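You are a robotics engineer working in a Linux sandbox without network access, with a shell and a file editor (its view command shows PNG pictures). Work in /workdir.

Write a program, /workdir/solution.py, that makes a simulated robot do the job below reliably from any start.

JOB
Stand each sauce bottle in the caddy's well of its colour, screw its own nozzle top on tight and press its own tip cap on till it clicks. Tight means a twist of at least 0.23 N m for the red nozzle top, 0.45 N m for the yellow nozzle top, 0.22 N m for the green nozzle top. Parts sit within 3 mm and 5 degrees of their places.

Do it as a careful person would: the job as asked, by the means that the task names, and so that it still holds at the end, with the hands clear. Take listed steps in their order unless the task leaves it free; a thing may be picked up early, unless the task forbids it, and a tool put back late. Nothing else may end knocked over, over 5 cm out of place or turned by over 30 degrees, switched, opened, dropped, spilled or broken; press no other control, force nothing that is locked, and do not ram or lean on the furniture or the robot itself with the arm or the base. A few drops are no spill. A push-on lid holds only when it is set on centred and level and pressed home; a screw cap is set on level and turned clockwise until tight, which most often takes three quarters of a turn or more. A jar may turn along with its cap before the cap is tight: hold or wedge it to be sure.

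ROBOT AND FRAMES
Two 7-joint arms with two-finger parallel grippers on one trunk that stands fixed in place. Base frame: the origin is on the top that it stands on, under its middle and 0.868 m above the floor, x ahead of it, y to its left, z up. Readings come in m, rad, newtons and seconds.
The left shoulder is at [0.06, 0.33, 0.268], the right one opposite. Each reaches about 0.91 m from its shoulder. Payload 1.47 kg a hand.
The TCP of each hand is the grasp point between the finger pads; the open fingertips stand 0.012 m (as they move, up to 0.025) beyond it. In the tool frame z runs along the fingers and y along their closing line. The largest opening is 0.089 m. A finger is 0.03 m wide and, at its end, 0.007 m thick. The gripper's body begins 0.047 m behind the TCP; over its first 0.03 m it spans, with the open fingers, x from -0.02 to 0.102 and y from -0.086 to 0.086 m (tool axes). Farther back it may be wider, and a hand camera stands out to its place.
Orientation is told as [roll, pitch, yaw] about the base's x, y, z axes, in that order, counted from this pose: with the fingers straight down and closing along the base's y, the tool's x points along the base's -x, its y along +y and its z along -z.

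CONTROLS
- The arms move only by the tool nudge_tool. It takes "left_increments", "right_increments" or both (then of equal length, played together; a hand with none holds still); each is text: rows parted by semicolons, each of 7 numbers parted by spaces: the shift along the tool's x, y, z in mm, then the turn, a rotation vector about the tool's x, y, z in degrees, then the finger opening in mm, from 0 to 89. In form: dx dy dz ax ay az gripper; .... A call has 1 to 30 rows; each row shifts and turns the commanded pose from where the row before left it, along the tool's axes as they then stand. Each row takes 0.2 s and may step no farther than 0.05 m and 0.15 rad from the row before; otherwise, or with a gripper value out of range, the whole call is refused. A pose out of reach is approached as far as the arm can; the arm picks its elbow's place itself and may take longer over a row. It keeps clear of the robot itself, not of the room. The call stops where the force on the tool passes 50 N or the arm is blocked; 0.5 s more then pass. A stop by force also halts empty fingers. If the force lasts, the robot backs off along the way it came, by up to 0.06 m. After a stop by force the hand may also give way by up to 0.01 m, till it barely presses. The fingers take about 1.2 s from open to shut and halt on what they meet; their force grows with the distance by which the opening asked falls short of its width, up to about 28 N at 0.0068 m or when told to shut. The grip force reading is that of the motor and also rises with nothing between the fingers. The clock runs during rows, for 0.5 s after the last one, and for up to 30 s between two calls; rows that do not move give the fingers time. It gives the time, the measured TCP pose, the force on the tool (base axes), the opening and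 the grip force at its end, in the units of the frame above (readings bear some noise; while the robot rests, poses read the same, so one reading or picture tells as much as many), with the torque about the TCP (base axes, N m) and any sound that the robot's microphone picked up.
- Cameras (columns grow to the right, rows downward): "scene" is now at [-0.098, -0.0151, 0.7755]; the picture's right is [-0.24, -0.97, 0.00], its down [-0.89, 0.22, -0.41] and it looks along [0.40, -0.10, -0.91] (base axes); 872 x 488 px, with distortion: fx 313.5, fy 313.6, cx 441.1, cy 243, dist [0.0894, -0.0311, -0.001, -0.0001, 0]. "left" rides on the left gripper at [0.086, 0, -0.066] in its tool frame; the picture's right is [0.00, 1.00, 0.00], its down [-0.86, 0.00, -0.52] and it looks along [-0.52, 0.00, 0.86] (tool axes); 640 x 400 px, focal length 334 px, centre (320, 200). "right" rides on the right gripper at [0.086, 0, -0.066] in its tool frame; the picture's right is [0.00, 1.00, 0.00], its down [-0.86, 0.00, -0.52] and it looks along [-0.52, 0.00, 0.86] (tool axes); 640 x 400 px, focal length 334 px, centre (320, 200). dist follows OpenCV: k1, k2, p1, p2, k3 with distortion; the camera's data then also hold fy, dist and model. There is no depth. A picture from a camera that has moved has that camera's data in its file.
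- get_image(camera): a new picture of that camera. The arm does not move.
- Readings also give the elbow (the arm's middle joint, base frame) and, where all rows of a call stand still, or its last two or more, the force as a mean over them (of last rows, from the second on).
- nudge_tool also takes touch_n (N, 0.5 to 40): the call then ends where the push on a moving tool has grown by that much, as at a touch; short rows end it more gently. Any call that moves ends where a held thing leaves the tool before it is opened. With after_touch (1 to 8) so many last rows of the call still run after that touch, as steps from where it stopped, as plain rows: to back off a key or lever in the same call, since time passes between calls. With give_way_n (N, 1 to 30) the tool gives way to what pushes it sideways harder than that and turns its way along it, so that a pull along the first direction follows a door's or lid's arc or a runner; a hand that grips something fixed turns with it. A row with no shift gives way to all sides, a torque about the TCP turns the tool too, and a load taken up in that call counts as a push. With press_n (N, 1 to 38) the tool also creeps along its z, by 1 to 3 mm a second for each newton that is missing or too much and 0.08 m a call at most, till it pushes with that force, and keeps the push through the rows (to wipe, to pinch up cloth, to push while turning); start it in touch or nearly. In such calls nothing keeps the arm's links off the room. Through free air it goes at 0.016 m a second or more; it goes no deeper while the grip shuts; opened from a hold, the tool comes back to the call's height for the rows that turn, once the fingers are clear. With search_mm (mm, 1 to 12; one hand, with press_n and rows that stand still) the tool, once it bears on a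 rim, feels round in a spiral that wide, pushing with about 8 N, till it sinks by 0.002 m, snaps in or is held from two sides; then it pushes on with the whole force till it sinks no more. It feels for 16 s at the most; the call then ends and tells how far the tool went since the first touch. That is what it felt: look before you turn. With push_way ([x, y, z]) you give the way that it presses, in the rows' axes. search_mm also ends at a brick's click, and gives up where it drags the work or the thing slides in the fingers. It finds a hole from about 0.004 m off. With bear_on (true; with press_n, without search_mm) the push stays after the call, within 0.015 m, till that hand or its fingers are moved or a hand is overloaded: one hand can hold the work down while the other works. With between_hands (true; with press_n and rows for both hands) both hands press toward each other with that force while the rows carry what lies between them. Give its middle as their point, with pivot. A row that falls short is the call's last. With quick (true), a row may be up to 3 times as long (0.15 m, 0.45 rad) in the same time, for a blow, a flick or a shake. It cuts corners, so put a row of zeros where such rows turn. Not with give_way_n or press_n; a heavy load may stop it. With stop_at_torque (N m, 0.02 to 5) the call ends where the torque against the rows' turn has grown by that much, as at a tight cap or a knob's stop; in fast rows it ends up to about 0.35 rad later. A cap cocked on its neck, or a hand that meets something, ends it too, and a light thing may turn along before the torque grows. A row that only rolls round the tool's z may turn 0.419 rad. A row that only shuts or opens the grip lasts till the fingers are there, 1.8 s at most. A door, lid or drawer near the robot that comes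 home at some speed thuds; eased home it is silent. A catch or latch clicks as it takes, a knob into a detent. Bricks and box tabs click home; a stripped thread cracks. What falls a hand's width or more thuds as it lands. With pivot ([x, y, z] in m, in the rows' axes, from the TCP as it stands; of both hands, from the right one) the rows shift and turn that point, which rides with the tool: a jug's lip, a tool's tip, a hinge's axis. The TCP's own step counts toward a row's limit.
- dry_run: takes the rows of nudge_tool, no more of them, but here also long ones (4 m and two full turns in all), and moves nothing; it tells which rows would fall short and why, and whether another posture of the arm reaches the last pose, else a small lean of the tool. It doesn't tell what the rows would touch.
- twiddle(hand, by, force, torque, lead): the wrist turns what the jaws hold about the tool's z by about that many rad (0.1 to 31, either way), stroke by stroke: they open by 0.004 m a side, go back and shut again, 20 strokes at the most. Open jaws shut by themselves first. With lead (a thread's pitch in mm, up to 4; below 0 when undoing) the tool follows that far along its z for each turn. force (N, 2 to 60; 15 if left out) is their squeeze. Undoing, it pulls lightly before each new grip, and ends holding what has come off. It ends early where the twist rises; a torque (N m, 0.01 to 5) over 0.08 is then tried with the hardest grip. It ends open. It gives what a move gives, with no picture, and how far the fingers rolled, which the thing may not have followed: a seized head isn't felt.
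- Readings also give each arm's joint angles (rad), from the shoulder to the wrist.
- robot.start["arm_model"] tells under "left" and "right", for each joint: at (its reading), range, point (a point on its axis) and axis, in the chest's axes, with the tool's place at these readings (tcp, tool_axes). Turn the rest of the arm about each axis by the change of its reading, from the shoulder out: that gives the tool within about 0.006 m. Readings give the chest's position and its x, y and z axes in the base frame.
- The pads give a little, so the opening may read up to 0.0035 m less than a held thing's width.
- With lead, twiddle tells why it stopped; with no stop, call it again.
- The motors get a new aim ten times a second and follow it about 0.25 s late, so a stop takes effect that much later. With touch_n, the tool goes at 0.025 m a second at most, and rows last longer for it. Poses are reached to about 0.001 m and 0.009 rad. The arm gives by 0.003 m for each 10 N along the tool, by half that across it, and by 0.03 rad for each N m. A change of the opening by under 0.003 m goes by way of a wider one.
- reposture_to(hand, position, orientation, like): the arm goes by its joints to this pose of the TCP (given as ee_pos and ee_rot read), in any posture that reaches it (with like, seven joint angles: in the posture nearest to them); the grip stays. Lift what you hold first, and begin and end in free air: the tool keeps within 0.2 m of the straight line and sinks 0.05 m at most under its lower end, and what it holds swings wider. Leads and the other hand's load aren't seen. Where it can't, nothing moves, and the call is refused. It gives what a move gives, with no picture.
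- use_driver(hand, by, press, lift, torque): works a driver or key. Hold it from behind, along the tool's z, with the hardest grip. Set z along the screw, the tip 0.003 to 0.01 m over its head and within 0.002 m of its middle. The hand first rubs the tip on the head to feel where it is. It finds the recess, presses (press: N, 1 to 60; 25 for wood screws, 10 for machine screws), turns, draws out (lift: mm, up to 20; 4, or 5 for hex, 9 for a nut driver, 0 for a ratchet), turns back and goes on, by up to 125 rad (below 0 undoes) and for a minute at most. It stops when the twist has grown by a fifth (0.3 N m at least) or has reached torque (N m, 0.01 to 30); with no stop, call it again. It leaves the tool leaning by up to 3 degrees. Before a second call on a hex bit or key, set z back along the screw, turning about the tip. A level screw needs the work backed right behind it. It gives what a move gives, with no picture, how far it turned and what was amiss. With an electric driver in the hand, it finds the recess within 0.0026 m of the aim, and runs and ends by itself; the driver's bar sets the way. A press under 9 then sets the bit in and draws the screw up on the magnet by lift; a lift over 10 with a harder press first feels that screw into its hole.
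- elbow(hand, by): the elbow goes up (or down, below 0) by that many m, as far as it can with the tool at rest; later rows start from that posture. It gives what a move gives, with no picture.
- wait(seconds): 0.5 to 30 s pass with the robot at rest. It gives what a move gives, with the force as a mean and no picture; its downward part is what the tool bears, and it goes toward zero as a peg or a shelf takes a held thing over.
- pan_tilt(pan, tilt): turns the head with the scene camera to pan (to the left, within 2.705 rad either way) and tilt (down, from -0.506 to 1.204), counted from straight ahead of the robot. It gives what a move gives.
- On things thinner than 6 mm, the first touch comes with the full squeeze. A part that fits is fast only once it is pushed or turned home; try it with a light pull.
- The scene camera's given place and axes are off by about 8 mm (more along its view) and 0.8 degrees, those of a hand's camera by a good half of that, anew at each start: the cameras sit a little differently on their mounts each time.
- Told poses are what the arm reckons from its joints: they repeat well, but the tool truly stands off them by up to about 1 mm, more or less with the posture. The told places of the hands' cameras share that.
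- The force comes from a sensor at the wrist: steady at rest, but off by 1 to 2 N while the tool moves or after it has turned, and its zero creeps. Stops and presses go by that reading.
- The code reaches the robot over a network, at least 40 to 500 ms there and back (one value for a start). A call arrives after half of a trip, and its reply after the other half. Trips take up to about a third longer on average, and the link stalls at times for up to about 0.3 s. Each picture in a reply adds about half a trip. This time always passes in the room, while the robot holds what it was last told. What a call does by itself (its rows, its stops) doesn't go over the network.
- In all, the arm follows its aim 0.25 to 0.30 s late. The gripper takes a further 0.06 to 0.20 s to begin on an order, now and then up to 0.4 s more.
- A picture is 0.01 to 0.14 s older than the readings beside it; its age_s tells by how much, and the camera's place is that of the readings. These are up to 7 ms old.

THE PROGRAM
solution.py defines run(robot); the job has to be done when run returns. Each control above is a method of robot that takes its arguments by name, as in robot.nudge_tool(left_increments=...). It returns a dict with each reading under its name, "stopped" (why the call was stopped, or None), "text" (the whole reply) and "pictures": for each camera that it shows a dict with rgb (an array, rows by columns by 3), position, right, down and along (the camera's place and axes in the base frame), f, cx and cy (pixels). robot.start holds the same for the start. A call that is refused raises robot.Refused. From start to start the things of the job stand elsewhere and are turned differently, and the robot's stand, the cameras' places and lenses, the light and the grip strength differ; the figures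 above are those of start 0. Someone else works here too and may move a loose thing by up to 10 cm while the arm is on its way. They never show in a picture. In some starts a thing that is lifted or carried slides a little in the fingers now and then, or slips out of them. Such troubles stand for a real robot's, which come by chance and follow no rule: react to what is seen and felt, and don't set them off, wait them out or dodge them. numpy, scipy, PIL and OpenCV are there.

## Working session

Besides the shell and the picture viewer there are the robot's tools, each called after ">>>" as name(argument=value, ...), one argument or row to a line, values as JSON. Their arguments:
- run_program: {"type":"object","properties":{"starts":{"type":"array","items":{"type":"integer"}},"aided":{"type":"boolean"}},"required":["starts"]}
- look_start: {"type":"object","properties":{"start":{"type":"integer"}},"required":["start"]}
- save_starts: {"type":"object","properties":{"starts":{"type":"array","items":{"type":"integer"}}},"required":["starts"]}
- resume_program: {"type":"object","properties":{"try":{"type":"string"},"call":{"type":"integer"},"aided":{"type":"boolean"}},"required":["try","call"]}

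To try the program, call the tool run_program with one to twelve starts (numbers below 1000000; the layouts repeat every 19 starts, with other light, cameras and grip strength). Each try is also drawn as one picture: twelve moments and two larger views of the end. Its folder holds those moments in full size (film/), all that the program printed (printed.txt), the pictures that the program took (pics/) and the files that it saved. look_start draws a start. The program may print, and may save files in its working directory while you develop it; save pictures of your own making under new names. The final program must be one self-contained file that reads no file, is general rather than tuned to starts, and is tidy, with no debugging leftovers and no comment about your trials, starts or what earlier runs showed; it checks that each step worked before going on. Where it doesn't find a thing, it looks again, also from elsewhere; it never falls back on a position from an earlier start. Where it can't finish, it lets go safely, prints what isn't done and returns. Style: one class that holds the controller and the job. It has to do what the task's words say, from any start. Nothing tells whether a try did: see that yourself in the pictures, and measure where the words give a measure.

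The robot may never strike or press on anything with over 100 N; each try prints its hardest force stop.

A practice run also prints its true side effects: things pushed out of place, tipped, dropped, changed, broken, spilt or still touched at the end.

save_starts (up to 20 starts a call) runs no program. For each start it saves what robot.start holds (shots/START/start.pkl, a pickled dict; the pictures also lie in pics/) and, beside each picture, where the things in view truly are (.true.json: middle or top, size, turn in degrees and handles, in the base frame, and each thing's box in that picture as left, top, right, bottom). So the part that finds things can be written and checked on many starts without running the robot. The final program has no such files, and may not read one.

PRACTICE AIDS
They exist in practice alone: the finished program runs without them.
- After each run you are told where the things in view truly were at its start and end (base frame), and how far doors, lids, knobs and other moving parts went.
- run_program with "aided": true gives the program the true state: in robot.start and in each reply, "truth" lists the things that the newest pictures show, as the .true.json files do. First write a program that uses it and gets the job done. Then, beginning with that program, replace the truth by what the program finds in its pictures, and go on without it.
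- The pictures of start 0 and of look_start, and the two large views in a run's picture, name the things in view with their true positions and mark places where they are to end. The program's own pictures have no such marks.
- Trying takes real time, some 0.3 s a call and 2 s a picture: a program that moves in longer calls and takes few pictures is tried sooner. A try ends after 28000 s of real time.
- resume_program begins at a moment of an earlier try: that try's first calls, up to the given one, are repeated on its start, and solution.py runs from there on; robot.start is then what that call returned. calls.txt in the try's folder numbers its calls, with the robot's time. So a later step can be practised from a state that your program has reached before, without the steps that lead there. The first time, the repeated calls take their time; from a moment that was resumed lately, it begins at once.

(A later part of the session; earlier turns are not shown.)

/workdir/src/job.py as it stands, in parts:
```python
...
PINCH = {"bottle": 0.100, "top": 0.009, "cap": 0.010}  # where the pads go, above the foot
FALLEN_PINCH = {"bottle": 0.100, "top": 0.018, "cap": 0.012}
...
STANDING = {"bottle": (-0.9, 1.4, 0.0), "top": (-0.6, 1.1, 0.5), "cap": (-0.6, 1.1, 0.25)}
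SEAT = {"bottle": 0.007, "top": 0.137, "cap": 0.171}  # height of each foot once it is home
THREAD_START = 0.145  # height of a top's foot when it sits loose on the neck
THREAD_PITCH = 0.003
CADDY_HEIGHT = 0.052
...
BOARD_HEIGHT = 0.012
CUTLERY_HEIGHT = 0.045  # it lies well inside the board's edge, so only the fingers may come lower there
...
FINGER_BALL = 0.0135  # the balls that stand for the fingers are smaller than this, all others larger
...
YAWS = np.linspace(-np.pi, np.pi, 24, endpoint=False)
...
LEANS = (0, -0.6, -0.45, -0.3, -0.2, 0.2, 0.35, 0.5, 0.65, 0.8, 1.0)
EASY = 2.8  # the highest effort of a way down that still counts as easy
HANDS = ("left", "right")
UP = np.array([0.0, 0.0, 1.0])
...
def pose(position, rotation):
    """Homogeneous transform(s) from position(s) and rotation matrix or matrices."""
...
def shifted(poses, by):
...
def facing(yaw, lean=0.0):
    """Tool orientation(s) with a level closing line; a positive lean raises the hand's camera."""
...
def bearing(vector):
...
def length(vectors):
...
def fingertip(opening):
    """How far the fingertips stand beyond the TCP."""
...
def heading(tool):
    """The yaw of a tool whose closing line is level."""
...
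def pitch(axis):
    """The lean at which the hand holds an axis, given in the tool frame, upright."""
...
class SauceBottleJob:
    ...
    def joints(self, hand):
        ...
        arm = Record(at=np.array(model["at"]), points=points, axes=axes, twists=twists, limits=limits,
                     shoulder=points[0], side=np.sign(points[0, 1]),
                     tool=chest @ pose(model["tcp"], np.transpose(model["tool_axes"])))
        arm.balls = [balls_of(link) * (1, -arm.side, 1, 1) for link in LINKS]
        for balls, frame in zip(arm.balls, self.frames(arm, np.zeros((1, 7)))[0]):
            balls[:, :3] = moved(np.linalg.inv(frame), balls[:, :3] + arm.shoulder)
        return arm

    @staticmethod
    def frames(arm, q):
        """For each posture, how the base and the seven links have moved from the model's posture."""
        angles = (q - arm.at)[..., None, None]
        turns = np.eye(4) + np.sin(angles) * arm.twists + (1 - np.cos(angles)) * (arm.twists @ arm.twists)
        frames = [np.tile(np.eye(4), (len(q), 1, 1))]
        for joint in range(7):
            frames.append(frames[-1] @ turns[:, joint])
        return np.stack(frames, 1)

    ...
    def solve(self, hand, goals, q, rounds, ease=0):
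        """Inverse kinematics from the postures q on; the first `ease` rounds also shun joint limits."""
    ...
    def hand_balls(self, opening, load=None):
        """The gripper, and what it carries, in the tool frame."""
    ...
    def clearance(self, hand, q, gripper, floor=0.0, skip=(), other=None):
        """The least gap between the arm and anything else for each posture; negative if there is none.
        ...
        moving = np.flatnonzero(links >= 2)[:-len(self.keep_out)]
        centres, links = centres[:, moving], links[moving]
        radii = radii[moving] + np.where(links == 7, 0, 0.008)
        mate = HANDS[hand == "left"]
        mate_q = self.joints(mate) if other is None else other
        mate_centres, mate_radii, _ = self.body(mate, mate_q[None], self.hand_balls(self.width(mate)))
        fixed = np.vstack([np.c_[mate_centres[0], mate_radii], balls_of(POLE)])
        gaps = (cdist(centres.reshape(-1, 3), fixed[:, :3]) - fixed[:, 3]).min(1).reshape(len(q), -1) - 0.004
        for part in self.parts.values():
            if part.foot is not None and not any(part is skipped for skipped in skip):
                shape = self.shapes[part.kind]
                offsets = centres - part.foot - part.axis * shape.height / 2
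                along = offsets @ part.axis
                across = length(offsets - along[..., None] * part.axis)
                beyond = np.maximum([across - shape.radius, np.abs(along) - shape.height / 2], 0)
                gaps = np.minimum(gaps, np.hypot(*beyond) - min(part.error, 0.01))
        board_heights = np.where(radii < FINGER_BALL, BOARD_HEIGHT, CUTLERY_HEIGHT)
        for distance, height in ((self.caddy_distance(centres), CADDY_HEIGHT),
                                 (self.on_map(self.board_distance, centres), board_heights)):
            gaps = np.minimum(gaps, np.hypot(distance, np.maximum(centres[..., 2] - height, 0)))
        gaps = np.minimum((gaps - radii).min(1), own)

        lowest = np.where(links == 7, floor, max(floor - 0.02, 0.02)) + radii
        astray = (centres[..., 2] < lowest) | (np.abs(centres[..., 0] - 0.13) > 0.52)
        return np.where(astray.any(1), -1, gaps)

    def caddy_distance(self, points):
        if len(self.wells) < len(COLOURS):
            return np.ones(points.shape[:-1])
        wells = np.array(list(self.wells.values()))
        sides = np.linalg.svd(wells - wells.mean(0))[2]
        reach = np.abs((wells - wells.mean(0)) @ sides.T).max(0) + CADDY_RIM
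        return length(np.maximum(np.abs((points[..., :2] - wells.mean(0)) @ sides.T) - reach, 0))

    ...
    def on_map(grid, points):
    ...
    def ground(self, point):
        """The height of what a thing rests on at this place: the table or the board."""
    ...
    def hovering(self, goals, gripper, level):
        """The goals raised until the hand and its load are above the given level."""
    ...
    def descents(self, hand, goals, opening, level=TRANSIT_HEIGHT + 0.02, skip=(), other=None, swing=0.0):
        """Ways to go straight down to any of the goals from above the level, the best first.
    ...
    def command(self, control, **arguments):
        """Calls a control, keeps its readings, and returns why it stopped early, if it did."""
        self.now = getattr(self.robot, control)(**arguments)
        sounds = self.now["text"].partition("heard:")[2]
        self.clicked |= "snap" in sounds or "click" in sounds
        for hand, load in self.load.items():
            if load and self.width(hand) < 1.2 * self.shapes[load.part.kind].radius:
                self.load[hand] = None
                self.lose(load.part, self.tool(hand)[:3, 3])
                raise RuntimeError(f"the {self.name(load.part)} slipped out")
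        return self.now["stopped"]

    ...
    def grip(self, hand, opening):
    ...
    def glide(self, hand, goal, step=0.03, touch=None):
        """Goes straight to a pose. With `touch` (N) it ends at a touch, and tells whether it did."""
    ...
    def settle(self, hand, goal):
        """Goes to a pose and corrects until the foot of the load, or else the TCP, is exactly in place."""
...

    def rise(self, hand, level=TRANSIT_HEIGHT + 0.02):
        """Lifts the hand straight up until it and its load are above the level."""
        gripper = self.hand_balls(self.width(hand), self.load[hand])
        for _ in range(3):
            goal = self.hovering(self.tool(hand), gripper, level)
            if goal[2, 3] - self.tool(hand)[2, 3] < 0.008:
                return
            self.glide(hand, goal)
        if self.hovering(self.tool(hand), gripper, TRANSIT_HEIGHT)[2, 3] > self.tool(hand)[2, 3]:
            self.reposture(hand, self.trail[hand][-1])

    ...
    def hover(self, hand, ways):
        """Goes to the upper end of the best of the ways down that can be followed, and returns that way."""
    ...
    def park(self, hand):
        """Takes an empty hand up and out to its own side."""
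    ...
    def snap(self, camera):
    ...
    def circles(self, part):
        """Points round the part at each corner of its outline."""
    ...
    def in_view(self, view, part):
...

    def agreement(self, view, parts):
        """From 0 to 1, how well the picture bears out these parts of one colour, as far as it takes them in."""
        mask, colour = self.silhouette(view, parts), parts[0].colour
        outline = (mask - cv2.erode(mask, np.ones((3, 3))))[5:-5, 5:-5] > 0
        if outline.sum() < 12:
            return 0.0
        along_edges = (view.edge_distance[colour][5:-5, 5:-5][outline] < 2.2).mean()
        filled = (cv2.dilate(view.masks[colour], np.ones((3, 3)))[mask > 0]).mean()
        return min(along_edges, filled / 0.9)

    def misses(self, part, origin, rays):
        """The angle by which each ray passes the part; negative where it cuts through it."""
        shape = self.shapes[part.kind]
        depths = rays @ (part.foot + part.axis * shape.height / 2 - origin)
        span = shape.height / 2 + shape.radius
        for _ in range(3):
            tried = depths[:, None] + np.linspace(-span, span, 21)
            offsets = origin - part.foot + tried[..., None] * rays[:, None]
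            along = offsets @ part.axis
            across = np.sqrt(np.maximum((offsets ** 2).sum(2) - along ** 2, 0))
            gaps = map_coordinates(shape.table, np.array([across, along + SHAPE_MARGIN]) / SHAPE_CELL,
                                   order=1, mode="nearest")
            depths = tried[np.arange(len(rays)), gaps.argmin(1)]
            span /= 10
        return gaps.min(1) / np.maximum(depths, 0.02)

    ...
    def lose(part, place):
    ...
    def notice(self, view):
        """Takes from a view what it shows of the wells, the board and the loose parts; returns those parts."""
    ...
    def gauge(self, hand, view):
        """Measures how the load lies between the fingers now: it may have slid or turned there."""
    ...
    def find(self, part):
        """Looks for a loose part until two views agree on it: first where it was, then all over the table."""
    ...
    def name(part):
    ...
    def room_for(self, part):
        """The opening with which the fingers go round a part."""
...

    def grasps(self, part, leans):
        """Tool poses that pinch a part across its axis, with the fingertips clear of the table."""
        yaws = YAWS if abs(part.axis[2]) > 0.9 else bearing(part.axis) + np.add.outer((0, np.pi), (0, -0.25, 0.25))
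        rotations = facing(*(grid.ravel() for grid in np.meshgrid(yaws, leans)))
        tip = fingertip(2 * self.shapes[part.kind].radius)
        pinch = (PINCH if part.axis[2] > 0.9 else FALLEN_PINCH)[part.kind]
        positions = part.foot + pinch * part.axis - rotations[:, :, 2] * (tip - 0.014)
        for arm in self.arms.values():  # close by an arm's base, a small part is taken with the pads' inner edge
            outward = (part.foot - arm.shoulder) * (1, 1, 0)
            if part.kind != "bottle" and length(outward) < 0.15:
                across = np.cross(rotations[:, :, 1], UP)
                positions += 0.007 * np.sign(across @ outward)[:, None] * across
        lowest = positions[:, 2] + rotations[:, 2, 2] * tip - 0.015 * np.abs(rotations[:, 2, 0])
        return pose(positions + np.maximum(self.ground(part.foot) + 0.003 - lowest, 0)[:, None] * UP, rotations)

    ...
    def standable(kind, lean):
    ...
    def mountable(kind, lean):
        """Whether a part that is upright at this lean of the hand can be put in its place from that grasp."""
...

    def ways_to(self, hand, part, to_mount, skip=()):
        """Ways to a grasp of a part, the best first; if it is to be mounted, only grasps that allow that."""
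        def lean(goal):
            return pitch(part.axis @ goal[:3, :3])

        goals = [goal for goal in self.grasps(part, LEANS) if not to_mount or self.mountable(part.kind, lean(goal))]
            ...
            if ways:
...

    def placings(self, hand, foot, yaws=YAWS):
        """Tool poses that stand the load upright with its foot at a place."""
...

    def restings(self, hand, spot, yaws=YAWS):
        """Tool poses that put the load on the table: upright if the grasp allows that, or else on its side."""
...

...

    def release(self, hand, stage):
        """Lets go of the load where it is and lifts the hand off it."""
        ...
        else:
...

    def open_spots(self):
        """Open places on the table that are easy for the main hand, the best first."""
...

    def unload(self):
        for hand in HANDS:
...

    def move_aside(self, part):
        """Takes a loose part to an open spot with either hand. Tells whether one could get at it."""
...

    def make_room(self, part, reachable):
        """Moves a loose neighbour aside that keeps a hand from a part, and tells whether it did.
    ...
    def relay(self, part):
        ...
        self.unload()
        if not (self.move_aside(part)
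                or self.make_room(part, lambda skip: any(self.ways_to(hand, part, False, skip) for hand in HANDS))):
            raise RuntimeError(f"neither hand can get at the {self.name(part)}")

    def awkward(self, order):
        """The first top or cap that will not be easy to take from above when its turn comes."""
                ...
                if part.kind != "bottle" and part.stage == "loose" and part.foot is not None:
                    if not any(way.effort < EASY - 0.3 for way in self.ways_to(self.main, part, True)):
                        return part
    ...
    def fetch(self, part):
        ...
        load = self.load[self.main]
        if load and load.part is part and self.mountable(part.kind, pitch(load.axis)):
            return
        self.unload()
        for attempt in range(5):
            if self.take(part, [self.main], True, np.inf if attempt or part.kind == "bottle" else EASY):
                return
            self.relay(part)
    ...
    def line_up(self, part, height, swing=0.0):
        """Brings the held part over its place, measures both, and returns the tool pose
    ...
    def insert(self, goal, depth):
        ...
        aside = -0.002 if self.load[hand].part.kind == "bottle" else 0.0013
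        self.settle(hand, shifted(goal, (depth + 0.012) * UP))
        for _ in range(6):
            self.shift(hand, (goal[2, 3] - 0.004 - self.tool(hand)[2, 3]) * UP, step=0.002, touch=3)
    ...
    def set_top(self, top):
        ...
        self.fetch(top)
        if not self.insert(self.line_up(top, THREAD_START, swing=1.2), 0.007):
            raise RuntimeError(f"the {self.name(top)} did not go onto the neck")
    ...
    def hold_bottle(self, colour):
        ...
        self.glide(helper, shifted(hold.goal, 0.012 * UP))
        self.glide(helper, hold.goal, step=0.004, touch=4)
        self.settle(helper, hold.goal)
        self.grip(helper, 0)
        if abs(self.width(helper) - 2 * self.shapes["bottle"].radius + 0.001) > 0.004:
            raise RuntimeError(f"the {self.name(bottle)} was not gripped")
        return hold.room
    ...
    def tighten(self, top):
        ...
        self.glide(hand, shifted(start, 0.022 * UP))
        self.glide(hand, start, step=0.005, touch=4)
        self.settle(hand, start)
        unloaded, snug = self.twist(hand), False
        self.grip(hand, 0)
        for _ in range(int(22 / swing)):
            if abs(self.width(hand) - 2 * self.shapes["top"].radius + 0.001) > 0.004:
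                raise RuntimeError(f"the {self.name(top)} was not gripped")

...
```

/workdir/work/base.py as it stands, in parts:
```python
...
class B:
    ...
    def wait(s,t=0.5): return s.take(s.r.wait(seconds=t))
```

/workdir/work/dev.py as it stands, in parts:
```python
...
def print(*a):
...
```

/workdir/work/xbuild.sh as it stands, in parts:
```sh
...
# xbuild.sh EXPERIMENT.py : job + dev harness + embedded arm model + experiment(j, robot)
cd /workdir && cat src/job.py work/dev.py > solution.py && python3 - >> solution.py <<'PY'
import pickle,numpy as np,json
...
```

```bash
cd /workdir && python3 - <<'E'
s=open('src/job.py').read()
def rep(a,b,n=1):
    global s
    assert s.count(a)==n,(a,s.count(a))
    s=s.replace(a,b)
def block(start,end,new):
    global s
    a=s.index(start); b=s.index(end,a); s=s[:a]+new+s[b:]

# clearance refactor
block('''        for part in self.parts.values():
            if part.foot is not None and not any(part is skipped for skipped in skip):''','''        gaps = np.minimum((gaps - radii).min(1), own)''',
'''        board_heights = np.where(radii < FINGER_BALL, BOARD_HEIGHT, CUTLERY_HEIGHT)
        over_board = np.hypot(self.on_map(self.board_distance, centres), np.maximum(centres[..., 2] - board_heights, 0))
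        gaps = np.min([gaps, over_board, self.distance_to_things(centres, skip)], 0)
''')
rep('''    def caddy_distance(self, points):''','''    def distance_to_things(self, points, skip=()):
        """How far points are from the caddy and the parts."""
        gaps = np.hypot(self.caddy_distance(points), np.maximum(points[..., 2] - CADDY_HEIGHT, 0))
        for part in self.parts.values():
            if part.foot is not None and not any(part is skipped for skipped in skip):
                shape = self.shapes[part.kind]
                offsets = points - self.middle(part)
                along = offsets @ part.axis
                across = length(offsets - along[..., None] * part.axis)
                beyond = np.maximum([across - shape.radius, np.abs(along) - shape.height / 2], 0)
                gaps = np.minimum(gaps, np.hypot(*beyond) - min(part.error, 0.01))
        return gaps

    def middle(self, part):
        return part.foot + part.axis * self.shapes[part.kind].height / 2

    def caddy_distance(self, points):''')
rep('depths = rays @ (part.foot + part.axis * shape.height / 2 - origin)','depths = rays @ (self.middle(part) - origin)')
rep('''    def agreement(self, view, parts):''','''    def should_show(self, view, part):
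        """Whether a part lies in the picture with nothing standing before it."""
        line_of_sight = np.linspace(self.middle(part), view.told[:3, 3], 60)
        return self.in_view(view, part) > 0.6 and self.distance_to_things(line_of_sight, [part]).min() > 0.004

    def agreement(self, view, parts):''')

# slips
block('''        for hand, load in self.load.items():
            if load and self.width(hand) < 1.2''','''    @staticmethod
    def row(''','''        stopped = self.now["stopped"]
        for hand, load in self.load.items():
            if load and self.width(hand) < load.width - 0.004:
                self.heed_slip(hand)
        return stopped

    def heed_slip(self, hand):
        """The fingers have closed farther: their load is gone, or it now hangs by a narrower place."""
        load = self.load[hand]
        self.now = self.robot.wait(seconds=1)
        if self.width(hand) < 0.003:
            self.load[hand] = None
            self.lose(load.part, self.tool(hand)[:3, 3])
            raise RuntimeError(f"the {self.name(load.part)} slipped out")
        load.foot = load.foot - self.tool(hand)[2, :3] * self.shapes[load.part.kind].height / 2
        load.width, load.firm = self.width(hand), False
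        raise RuntimeError(f"the {self.name(load.part)} slid in the fingers")

''')
rep('''    def rise(self, hand, level''','''    def approach(self, hand, goal, step=0.005):
        """Feels its way to a pose and settles there."""
        if self.glide(hand, goal, step, touch=5) and length(self.tool(hand)[:3, 3] - goal[:3, 3]) > 0.004:
            raise RuntimeError(f"the {hand} hand met something on its way down")
        self.settle(hand, goal)

    def rise(self, hand, level''')
rep('''        self.glide(helper, hold.goal, step=0.004, touch=4)
        self.settle(helper, hold.goal)
''','''        self.approach(helper, hold.goal)
''')
rep('''        self.glide(hand, start, step=0.005, touch=4)
        self.settle(hand, start)
''','''        self.approach(hand, start)
''')
rep('''        self.settle(hand, shifted(goal, (depth + 0.012) * UP))
''','''        self.approach(hand, shifted(goal, (depth + 0.012) * UP), step=0.01)
''')

# grasps
block('    def grasps(self, part, leans):','    @staticmethod\n    def standable','''    def grasps(self, part, rough=False):
        """Tool poses that pinch a part across its axis, with the fingertips clear of the table.
        Rough grasps, good enough to get it out of a corner, may also be askew or off its middle."""
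        upright, shape = abs(part.axis[2]) > 0.9, self.shapes[part.kind]
        yaws = YAWS if upright else bearing(part.axis) + np.array([0, np.pi])
        pinches, offsets, leans = (PINCH if part.axis[2] > 0.9 else FALLEN_PINCH)[part.kind], 0, LEANS
        if rough and part.kind == "bottle" and not upright:
            yaws, pinches = np.add.outer(yaws, (-0.25, 0, 0.25)), np.linspace(0.02, 0.13, 5)
        elif rough:
            yaws, offsets, leans = bearing(part.axis) + YAWS, (-0.01, 0, 0.01), LEANS[:2] + LEANS[4::2]
        yaws, leans, pinches, offsets = (grid.ravel() for grid in np.meshgrid(yaws, leans, pinches, offsets))
        rotations, tip = facing(yaws, leans), fingertip(2 * shape.radius)
        across = np.cross(rotations[:, :, 1], UP)
        for arm in self.arms.values():  # close by an arm's base, a small part is taken with the pads' inner edge
            outward = (part.foot - arm.shoulder) * (1, 1, 0)
            if part.kind != "bottle" and length(outward) < 0.15 and not rough:
                offsets = 0.007 * np.sign(across @ outward)
        positions = part.foot + pinches[:, None] * part.axis + offsets[:, None] * across - rotations[:, :, 2] * (tip - 0.014)
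        lowest = positions[:, 2] + rotations[:, 2, 2] * tip - 0.015 * np.abs(rotations[:, 2, 0])
        return pose(positions + np.maximum(self.ground(part.foot) + 0.003 - lowest, 0)[:, None] * UP, rotations)

''')
block('    def ways_to(self, hand','    def placings(','''    def ways_to(self, hand, part, purpose, skip=()):
        """Ways to a grasp of a part, the best first. The purpose is to "mount" it, to "move" it or to "free" it."""
        def lean(goal):
            return pitch(part.axis @ goal[:3, :3])

        goals = [goal for goal in self.grasps(part, rough=purpose == "free")
                 if purpose != "mount" or self.mountable(part.kind, lean(goal))]
        for opening in (self.room_for(part), self.room_for(part) - 0.01):
            fitting = [goal for goal in goals if opening == self.room_for(part) or abs(part.axis @ goal[:3, 1]) < 0.01]
            ways = self.descents(hand, np.array(fitting), opening, skip=[part, *skip]) if fitting else []
            if ways:
                break
        return sorted(ways, key=lambda way: way.cost + 1.5 * abs(lean(way.goal)) + 2 * abs(part.axis @ way.goal[:3, 1])
                      + 5 * (purpose != "free" and not self.standable(part.kind, lean(way.goal))))

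''')
block('    def restings(self','    def release(self','''    def restings(self, hand, spot, upright, yaws=YAWS):
        """Tool poses that put the load on the table, either upright or as it lay before."""
        load = self.load[hand]
        kind = load.part.kind
        lean = np.clip(pitch(load.axis), *STANDING[kind][:2]) if upright else load.lean
        points = self.circles(Record(kind=kind, foot=load.foot, axis=load.axis)).reshape(-1, 3)
        gripper, upward = self.hand_balls(self.width(hand)), facing(0, lean)[2]
        lowest = min((points @ upward).min(), (gripper[:, :3] @ upward - gripper[:, 3]).min() - 0.001)
        rotations = facing(yaws, lean)
        return pose((spot - rotations @ points.mean(0)) * (1, 1, 0) - lowest * UP, rotations)

    def seize(self, hand, part, goal, firmly=True):
        """Goes down round a part, shuts the fingers and lifts it. Tells whether it was there as expected."""
        opening = self.opening[hand]
        try:
            self.approach(hand, goal)
            self.grip(hand, 0)
        except RuntimeError as trouble:
            print(f"Trouble: {trouble}.")
        width, tool = self.width(hand), self.tool(hand)
        if self.opening[hand] or width < 0.005 or (firmly and not self.grips(hand, part)):
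            self.grip(hand, opening)
            self.lose(part, part.foot)
            return False
        foot, axis = np.array([part.foot - tool[:3, 3], part.axis]) @ tool[:3, :3] * (1, not firmly, 1)
        self.load[hand] = Record(part=part, foot=foot, axis=axis, width=width, firm=firmly, lean=pitch(tool[2, :3]))
        part.stage, part.foot = "held", None
        self.rise(hand)
        return True

    def grips(self, hand, part):
        """Whether the shut fingers stand as far apart as a part is wide."""
        return abs(self.width(hand) - 2 * self.shapes[part.kind].radius + 0.001) < 0.004

    def pick(self, hand, part, way, firmly):
        """Takes a loose part, if it is still where the way down leads. Tells whether it did."""
        planned, axis = part.foot, part.axis
        gripper = self.hand_balls(way.opening)
        self.grip(hand, way.opening)
        above = self.hovering(way.goal, gripper, self.circles(part)[..., 2].max() + 0.012)
        for stop in (None, above) if way.hover[2, 3] - above[2, 3] > 0.04 else (above,):
            if stop is not None:
                self.glide(hand, shifted(stop, part.foot - planned))
            view = self.snap(hand)
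            if not any(part is seen for seen in self.notice(view)) and self.should_show(view, part):
                self.lose(part, part.foot)
            if part.foot is None or length(part.foot - planned) > 0.012 or part.axis @ axis < 0.99:
                return False
            goal = shifted(way.goal, part.foot - planned)
            line = np.linspace(self.tool(hand), goal, 6)
            postures = self.solve(hand, line, np.linspace(self.joints(hand), way.low_q, 6), 8)[0]
            if self.clearance(hand, postures, gripper, skip=[part]).min() < -0.002:
                return False
        if length(shifted(above, part.foot - planned)[:2, 3] - self.tool(hand)[:2, 3]) > 0.002:
            self.glide(hand, shifted(above, part.foot - planned))
        return self.seize(hand, part, goal, firmly)

    def take(self, part, hands, purpose, limit=np.inf):
        """Picks a loose part up with the first of the hands that has a way to it; returns that hand or None.
        When that fails more than once, the best ways are passed over."""
        for attempt in range(6):
            self.find(part)
            for hand in hands:
                self.park(HANDS[hand == "left"])
                self.rise(hand)
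                ways = [way for way in self.ways_to(hand, part, purpose) if way.effort < limit]
                try:
                    way = self.hover(hand, ways[max(attempt - 1, 0) * len(ways) // 10:])
                    break
                except self.failures:
                    continue
            else:
                return None
            if self.pick(hand, part, way, firmly=purpose != "free"):
                return hand
        raise RuntimeError(f"the {self.name(part)} could not be picked up")

    def grope(self, part):
        """Feels for a lost part in its own place, into which it may have fallen. Tells whether it took it from there."""
        hand, stack = self.main, self.stack(part.colour)
        part.foot, part.axis = np.r_[stack[-1].foot[:2] if stack else self.wells[part.colour], PERCH[part.kind]], UP
        try:
            way = self.hover(hand, self.ways_to(hand, part, "mount", stack))
            self.grip(hand, way.opening)
            return self.seize(hand, part, way.goal)
        finally:
            if part.stage == "loose":
                part.foot = None

''')
block('    def open_spots(self','    def unload(self','''    def open_spots(self, hand):
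        """Open places on the table that are easy for the main hand and within reach of this one, the best first."""
        shoulder, wells = self.arms[self.main].shoulder, np.array(list(self.wells.values()))
        spots = np.dstack(np.meshgrid(np.arange(shoulder[0], wells[:, 0].max() + 0.03, 0.015),
                                      shoulder[1] + np.arange(-0.4, 0.55, 0.015), 0)).reshape(-1, 3)
        spots = spots[length(spots[:, :2] - self.arms[hand].shoulder[:2]) < 0.6]
        room = [self.caddy_distance(spots) - 0.04, self.on_map(self.board_distance, spots) + 0.03,
                length(spots) - 0.1, length(spots[:, :2] - shoulder[:2]) - 0.18,
                length(spots[:, :2] - self.arms[self.helper].shoulder[:2]) - 0.18]
        for part in self.parts.values():
            if part.foot is not None:
                margin = {"bottle": 0.07, "top": 0.02, "cap": 0.01}[part.kind]
                room.append(cdist(spots[:, :2], self.circles(part).mean(1)[:, :2]).min(1) - margin)
        merit = np.minimum(np.min(room, 0), 0.08) - 0.03 * length(spots - self.tool(self.main)[:3, 3])
        if self.load[hand].part.kind == "bottle":
            merit -= 0.05 * (self.arms[self.helper].side * (spots[:, 1] - wells[:, 1].mean()) > 0)
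        best = []
        for spot in spots[np.argsort(-merit)]:
            if len(best) < 10 and all(length(spot - other) > 0.06 for other in best):
                best.append(spot)
        return best

    def set_down(self, hand):
        """Puts the load on an open spot of the table, upright if the grasp allows that."""
        load = self.load[hand]
        part, shape = load.part, self.shapes[load.part.kind]

        def taken(spot):
            return self.distance_to_things(spot) < shape.radius + 0.01

        self.rise(hand)
        for upright in (True, False) if load.firm and self.standable(part.kind, pitch(load.axis)) else (False,):
            for spot in self.open_spots(hand):
                ways = [] if taken(spot) else self.descents(hand, self.restings(hand, spot, upright), self.room_for(part))
                if not ways:
                    continue
                self.hover(hand, ways)
                view = self.snap(hand)
                if load.firm:
                    self.gauge(hand, view)
                self.notice(view)
                if taken(spot):
                    continue
                goal = self.restings(hand, spot, upright, heading(self.tool(hand)))
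                if (self.glide(hand, shifted(goal, 0.012 * UP), step=0.01, touch=5)
                        or self.glide(hand, shifted(goal, -shape.height / 2 * UP), step=0.003, touch=3)):
                    return self.release(hand, "loose")
        raise RuntimeError(f"there is no place to set the {self.name(part)} down")

''')
block('    def move_aside(self','    def make_room(self','''    def move_aside(self, part, purpose="move"):
        """Takes a loose part to an open spot with either hand. Tells whether one could get at it."""
        hand = self.take(part, (self.main, self.helper), purpose)
        if hand:
            self.set_down(hand)
        return bool(hand)

''')
rep('''        if not (self.move_aside(part)
                or self.make_room(part, lambda skip: any(self.ways_to(hand, part, False, skip) for hand in HANDS))):
''','''        if not (self.move_aside(part)
                or self.make_room(part, lambda skip: any(self.ways_to(hand, part, "move", skip) for hand in HANDS))
                or self.move_aside(part, "free")
                or self.make_room(part, lambda skip: any(self.ways_to(hand, part, "free", skip) for hand in HANDS))):
''')
rep('self.ways_to(self.main, part, True)','self.ways_to(self.main, part, "mount")')
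rep('''        if load and load.part is part and self.mountable(part.kind, pitch(load.axis)):
            return
        self.unload()
        for attempt in range(5):
            if self.take(part, [self.main], True, np.inf if attempt or part.kind == "bottle" else EASY):
''','''        if load and load.part is part and load.firm and self.mountable(part.kind, pitch(load.axis)):
            return
        self.unload()
        try:
            self.find(part)
        except LookupError:
            if self.grope(part):
                return
            raise
        for attempt in range(5):
            if self.take(part, [self.main], "mount", np.inf if attempt or part.kind == "bottle" else EASY):
''')
rep('''        if abs(self.width(helper) - 2 * self.shapes["bottle"].radius + 0.001) > 0.004:
''','''        if not self.grips(helper, bottle):
''')
rep('''            if abs(self.width(hand) - 2 * self.shapes["top"].radius + 0.001) > 0.004:
''','''            if not self.grips(hand, top):
''')
rep('''THREAD_START = 0.145  # height of a top's foot when it sits loose on the neck
''','''PERCH = {"bottle": 0.007, "top": 0.145, "cap": 0.175}  # and when it sits there loosely
''')
rep('self.line_up(top, THREAD_START, swing=1.2)','self.line_up(top, PERCH["top"], swing=1.2)')
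open('src/job.py','w').write(s)
E
grep -n "THREAD_START\|to_mount" src/job.py; grep -A14 "== press_cap" runs/027_start50/out.txt >/dev/null; awk '/== press_cap/{f=1} f&&/== insert/{g=1} g{print; n++} n>12{exit}' runs/027_start50/out.txt | cut -c1-175; awk '/== press_cap/{f=1} f&&/gauge/{print; exit}' runs/027_start50/out.txt
```

```text
== insert  (call 234, cpu 62)
  235 [425.9|744] r 2r [-1.1, -2.0, 21.5, -0.0, 2.0, 0.2] g0  -> [0.2833, -0.3165, 0.2268] [-0.003, 0.034, 2.883] F[-0.5, -0.1, -0.3] T[0.02, -0.07, 0.01] w0.0164 q[1.03, -1.2
  236 [429.8|750] r 16r [-1.1, 0.1, 31.8, 0.0, 0.0, 0.0] g0 touch_n=3 -> [0.2842, -0.3166, 0.2003] [-0.003, 0.034, 2.883] F[-0.1, 0.0, 1.1] T[0.02, 0.02, 0.0] w0.0164 q[1.01, 
  237 [430.9|753] r 2r [-0.1, 0.0, 1.5, 0.0, 0.0, 0.0] g0  -> [0.2834, -0.3162, 0.2003] [-0.003, 0.034, 2.883] F[0.1, -0.3, 2.6] T[0.01, 0.01, 0.0] w0.0164 q[1.01, -1.29, -0.7
  238 [432.1|755] r 2r [0.5, 0.1, 1.5, 0.0, 0.0, 0.0] g0  -> [0.2849, -0.3169, 0.2] [-0.006, 0.035, 2.882] F[-0.4, -0.3, 6.2] T[-0.02, 0.0, 0.0] w0.0164 q[1.01, -1.29, -0.71, 
  239 [433.3|758] r 2r [-0.5, -0.1, 1.5, 0.0, 0.0, 0.0] g0  -> [0.284, -0.3166, 0.1997] [-0.006, 0.037, 2.88] F[-1.3, 0.6, 7.3] T[-0.12, -0.05, 0.0] w0.0164 q[1.01, -1.29, -0.
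  240 [434.4|760] r 2r [0.1, -0.0, -3.6, 0.0, 0.0, 0.0] g0  -> [0.2834, -0.3166, 0.1992] [0.0, 0.031, 2.882] F[-0.3, 0.4, 0.7] T[0.04, 0.07, 0.0] w0.0164 q[1.01, -1.29, -0.71,
  241 [436.1|762] r 1r [0.0, 0.0, 0.0, 0.0, 0.0, 0.0] g36  -> [0.2834, -0.3166, 0.1992] [0.0, 0.033, 2.882] F[0.1, 0.0, 0.0] T[0.01, 0.02, -0.01] w0.0356 q[1.01, -1.29, -0.7, 
  242 [437.5|764] r 3r [1.1, 0.0, -34.6, 0.0, 0.0, 0.0] g36  -> [0.2838, -0.3169, 0.2342] [0.0, 0.036, 2.881] F[-0.1, 0.0, -0.1] T[0.01, -0.02, 0.0] w0.0356 q[1.02, -1.26, -0.
== stand_bottle yellow sauce bottle (call 242, cpu 62)
== take yellow sauce bottle (call 242, cpu 62)
  243 [442.4|771] r repost dq=0.054 -> [0.3263, -0.1938, 0.2715] [0.053, 0.089, 3.112] F[-0.4, 0.0, -0.4] T[0.01, -0.06, -0.01] w0.0356 q[0.9, -0.7, -0.28, 2.5, -0.29, 1.3, 0.
  244 [444.0|773] r repost dq=0.043 -> [0.3276, -0.0156, 0.2015] [0.0, -0.004, -2.878] F[-0.2, -0.1, -0.1] T[0.02, -0.04, 0.0] w0.0356 q[0.84, -0.16, 0.02, 2.29, 0.0, 1.01, 0.
     gauge [-0.48 -0.   27.94] pitch 2.1 agree 0.78 score 0.43 green tip cap: err [ 0.   0.  -0.4] true [0.284, -0.319, 0.231] tilt 0
```

```bash
cd /workdir && python -m py_compile src/job.py && wc -l src/job.py && cat work/drop.py && cat work/dev.py && cat work/build.sh && cat work/t22.py && cat work/t24.py
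```

```text
1626 src/job.py

# ---- dev only: drop some of the parts once, just after they were lifted
_pk0=SauceBottleJob.pick; _DR=set()
def _pk1(j,h,part,way):
    ok=_pk0(j,h,part,way)
    if not hasattr(j,'_rng'): j._rng=np.random.default_rng(int(j.robot.start['pictures']['scene']['rgb'].sum()))
    if ok and j.name(part) not in _DR and len(_DR)<99:
        _DR.add(j.name(part))
        if j._rng.random()<{'cap':0.25,'top':0.2,'bottle':0.15}[part.kind]:
            T=j.tool(h); d=np.r_[j.wells[part.colour]-T[:2,3],0]; d*=j._rng.choice([0,0.012,0.025])/length(d)
            w=j.width(h)+0.008; st=np.r_[d@T[:3,:3],0,0,0]
            _P('!!!!! DROP',j.name(part),T[:3,3],d); _bi.print('DROP',j.name(part))
            j.command('nudge_tool',**{h+'_increments':'; '.join([j.row(st,0)]+[j.row(st,w)]*3+[j.row(0*st,w),j.row(0*st,0)])})
            _P('!!!!! drop not noticed')
    return ok
SauceBottleJob.pick=_pk1


# ================= DEV HARNESS (not part of the final program) =================
import pickle as _pk, time as _tm, traceback as _tb, builtins as _bi
_F=open('out.txt','w'); _SH=[]; _N=[0]; _TR={}; _T0=_tm.time()
np.set_printoptions(precision=4,suppress=True,linewidth=250)
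def _P(*a): _bi.print(*a,file=_F,flush=True)
def print(*a):
    _P('#####',*a); _bi.print(*a); import sys; e=sys.exc_info()[1]
    if e is not None and type(e) not in (RuntimeError,LookupError): _P(_tb.format_exc()); _bi.print(_tb.format_exc()[-500:])
def _truth(o):
    tr=o.get('truth') or []
    if isinstance(tr,dict): tr=tr.get('things',[])
    return {t['name']:t for t in tr}
class _Limit(BaseException): pass
class _Rob:
    def __init__(s,r): s.r=r; s.start=r.start; s.Refused=r.Refused; s.job=None
    def __getattr__(s,n):
        def f(**k):
            _N[0]+=1
            if s.job and s.job.now.get('t',0)>2600: raise _Limit('dev time limit')
            try: o=getattr(s.r,n)(**k)
            except s.r.Refused as e: _P(f'  {_N[0]} {n} REFUSED {e} {k}'); raise
            if n=='get_image':
                tr=_truth(o); _TR.update(tr); c=k['camera']; p=dict(o['pictures'][c]); p.pop('rgb'); j=s.job
                _SH.append(dict(n=_N[0],camera=c,pic=p,truth=tr,now={a:b for a,b in j.now.items() if a not in('pictures','arm_model','truth','text')},stack=[x.name for x in _tb.extract_stack() if x.filename==__file__ and x.name not in('w','f')][3:],
                    load={h:l and (l.part.kind,l.part.colour,l.foot.copy(),l.axis.copy()) for h,l in j.load.items()},mounts=dict(j.mounts),wells=dict(j.wells),parts={a:dict(vars(b),view=None) for a,b in j.parts.items()}))
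                _P(f'  {_N[0]} pic {c}')
            elif n=='dry_run':
                if 'fall short' in o['text']: _P(f'  {_N[0]} dry_run',o['text'][:250])
            elif n!='wait' or s.job._feel:
                h=k.get('hand') or (n=='wait' and s.job.main) or ('left' if 'left_increments' in k else 'right'); rows=k.get(h+'_increments','')
                R=np.array([r.split() for r in rows.split(';')],float) if rows else None
                what=f'{len(R)}r {np.round(R[:,:6].sum(0),1).tolist()} g{R[-1,6]:.0f} '+' '.join(f'{a}={b}' for a,b in k.items() if 'incr' not in a) if rows else n[:6]+(f" dq={np.abs(np.array(k['like'])-o[h+'_joint angles']).max():.3f}" if 'like' in k else '')
                ex=[l for l in o['text'].split('\n') if not l.startswith(('t:','left_','right_','chest','head','left joints','right joints','stopped','truth'))]
                _TR.update(_truth(o)); l=s.job.load[h]; t=l and _truth(o).get(s.job.name(l.part))
                if t:
                    T=pose(o[h+'_ee_pos'],Rotation.from_euler('xyz',o[h+'_ee_rot']).as_matrix()@DOWNWARD); ex.append(f"INHAND {np.round(1000*(np.array(t['centre'])-T[:3,3])@T[:3,:3]).astype(int).tolist()} tilt {t['tilt']}")
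                _P(f"  {_N[0]} [{o['t']:.1f}|{_tm.time()-_T0:.0f}] {h[0]} {what} -> {o[h+'_ee_pos']} {o[h+'_ee_rot']} F{o[h+'_force']} T{o[h+'_ft_torque']} w{o[h+'_width']} q{np.round(o[h+'_joint angles'],2).tolist()}",('STOP '+o['stopped'][:130]) if o['stopped'] else '',*ex)
            return o
        return f
def _err(j,p):
    t=_TR.get(j.name(p))
    if p.foot is None or not t: return f'{j.name(p)}: {p.foot}'
    return f"{j.name(p)}: err {np.round(1000*(p.foot+p.axis*j.shapes[p.kind].height/2-t['centre']),1)} true {t['centre']} tilt {t['tilt']}"
def _wrap(name,after=None):
    g=getattr(SauceBottleJob,name)
    def w(j,*a,**k):
        lab=' '.join(j.name(x) if isinstance(x,Record) and hasattr(x,'kind') else x for x in a if isinstance(x,str) or hasattr(x,'kind'))
        if after is None: _P(f'== {name} {lab} (call {_N[0]}, cpu {_tm.process_time():.0f})')
        r=g(j,*a,**k)
        if after: after(j,r,*a)
        return r
    setattr(SauceBottleJob,name,w)
for _n in 'survey make_room relay take pick set_down stand_bottle set_top tighten hold_bottle press_cap line_up insert clear_hands look_at'.split():
    if hasattr(SauceBottleJob,_n): _wrap(_n)
_wrap('notice',lambda j,r,v:_P('     seen',v.camera,'; '.join(f"{p.colour[0]}{p.kind[0]} {p.score:.2f} e{1000*p.error:.1f} "+(f"tilt{np.degrees(np.arccos(p.axis[2].clip(-1,1))):.0f}/{_TR.get(j.name(p),{}).get('tilt')} az{np.degrees(bearing(p.axis)):.0f} " if p.lost_at is not None else '')+(str(np.round(1000*(p.foot+p.axis*j.shapes[p.kind].height/2-_TR[j.name(p)]['centre'])).astype(int)) if j.name(p) in _TR else str(p.foot)) for p in r)))
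_wrap('calibrate',lambda j,r,v:_P('     mount',j.mounts[j.main][:3,3],Rotation.from_matrix(j.mounts[j.main][:3,:3]).as_rotvec(),j.wells,_TR.get('bottle caddy',{}).get('centre')))
_wrap('measure',lambda j,r,c,v:_P('     measure well',j.wells[c],_TR.get('bottle caddy',{}).get('centre'),[_err(j,p) for p in j.stack(c)],[round(j.agreement(x,j.stack(c)),2) for x in v if j.stack(c)]))
def _g(j,r,h,v):
    l=j.load[h]; T=j.tool(h); p=Record(kind=l.part.kind,colour=l.part.colour,foot=moved(T,l.foot[None])[0],axis=T[:3,:3]@l.axis)
    _P('     gauge',np.round(1000*l.foot,2),f'pitch {np.degrees(np.arctan2(l.axis[0],-l.axis[2])):.1f} agree {j.agreement(v,[p]):.2f} score {r:.2f}',_err(j,p))
_wrap('gauge',_g)
SauceBottleJob._feel=False
_cs=SauceBottleJob.feel
def _cs2(j,h):
    j._feel=True
    try: r=_cs(j,h)
    finally: j._feel=False
    l=j.load[h]; st=j.stack(l.part.colour); a=_TR.get(j.name(l.part)); b=st and _TR.get(j.name(st[-1]))
    _P('     contact side',r,'true',a and a['centre'],b and b['centre']); return r
SauceBottleJob.feel=_cs2
def run(robot):
    r=_Rob(robot); _TR.update(_truth(robot.start)); j=r.job=SauceBottleJob(r)
    try: j.run()
    except (Exception,_Limit): _P(_tb.format_exc()); _bi.print(_tb.format_exc()[-600:])
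    finally: _pk.dump(_SH,open('shots.pkl','wb')); _P('cpu',_tm.process_time(),'rss',__import__('resource').getrusage(0).ru_maxrss//1000)
#!/bin/bash
cd /workdir && cat src/job.py work/dev.py > solution.py && python3 -m py_compile solution.py && echo built
import sys,importlib; sys.path.insert(0,'work')
from mock import *
# reachability of lying parts over the table
s=int(sys.argv[1]); j=make(s); rng=np.random.default_rng(1)
for p in j.parts.values(): p.foot=None
setq(j,'left',[-1.06,-0.27,-0.04,1.97,-0.01,1.44,0]); setq(j,'right',[-1.07,-0.26,-0.03,1.97,0,1.44,0.01])
res={}
for kind,tilt in (('cap',np.pi/2),('top',2.09),('bottle',np.pi/2)):
    p=j.parts[kind,'red']; sh=j.shapes[kind]; n=0; bad=[]
    while n<60:
        axis=facing(rng.uniform(-np.pi,np.pi),tilt)@-UP; c=np.array([rng.uniform(0.05,0.4),rng.uniform(-0.7,0.25),0])
        p.axis=axis; p.foot=c-axis*sh.height*0.4; pts=j.circles(p).reshape(-1,3); p.foot[2]-=pts[:,2].min(); p.error=0.001
        if j.caddy_distance(pts).min()<=0 or j.on_map(j.board_distance,pts).min()<=0 or min(length(pts[:,:2]-a.shoulder[:2]).min() for a in j.arms.values())<0.065 or length(pts[:,:2]).min()<0.05: continue
        n+=1
        if not (j.ways_to('right',p,False) or j.ways_to('left',p,False)): bad.append((np.round(c[:2],2).tolist(),int(np.degrees(bearing(axis))),round(float(j.caddy_distance(pts).min()),3),round(float(j.on_map(j.board_distance,pts).min()),3)))
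    p.foot=None
    print(kind,len(bad),'of',n,bad,flush=True)
import sys; sys.path.insert(0,'work')
from shots import *
S=load('027_start38'); s=S[-1]; j,v,im=job_at(s); m=make(0); j.board_distance=m.board_distance
p=j.parts['cap','yellow']; print(p.foot,p.axis)
setq(j,'left',[-1.27,0.02,-0.05,2.71,0.04,1.02,0.04]); T=j.tool('left')
foot,axis=np.array([p.foot-T[:3,3],p.axis])@T[:3,:3]*(1,0,1); j.load['left']=Record(part=p,foot=foot,axis=axis/length(axis)); p.foot=None; j.now['left_width']=0.0163
setq(j,'left',[-1.3,-0.42,-0.03,2.48,0.03,1.68,0.07]); print(foot,axis,pitch(axis))
for spot in j.open_spots():
    g=j.restings('left',spot); print(spot,g[0,2,3],np.arccos(-g[0,2,2]),len(j.descents('left',g,0.036)),len(j.descents('left',shifted(g,0.005*UP),0.036)),len(j.descents('left',shifted(g,0.03*UP),0.036)))
```

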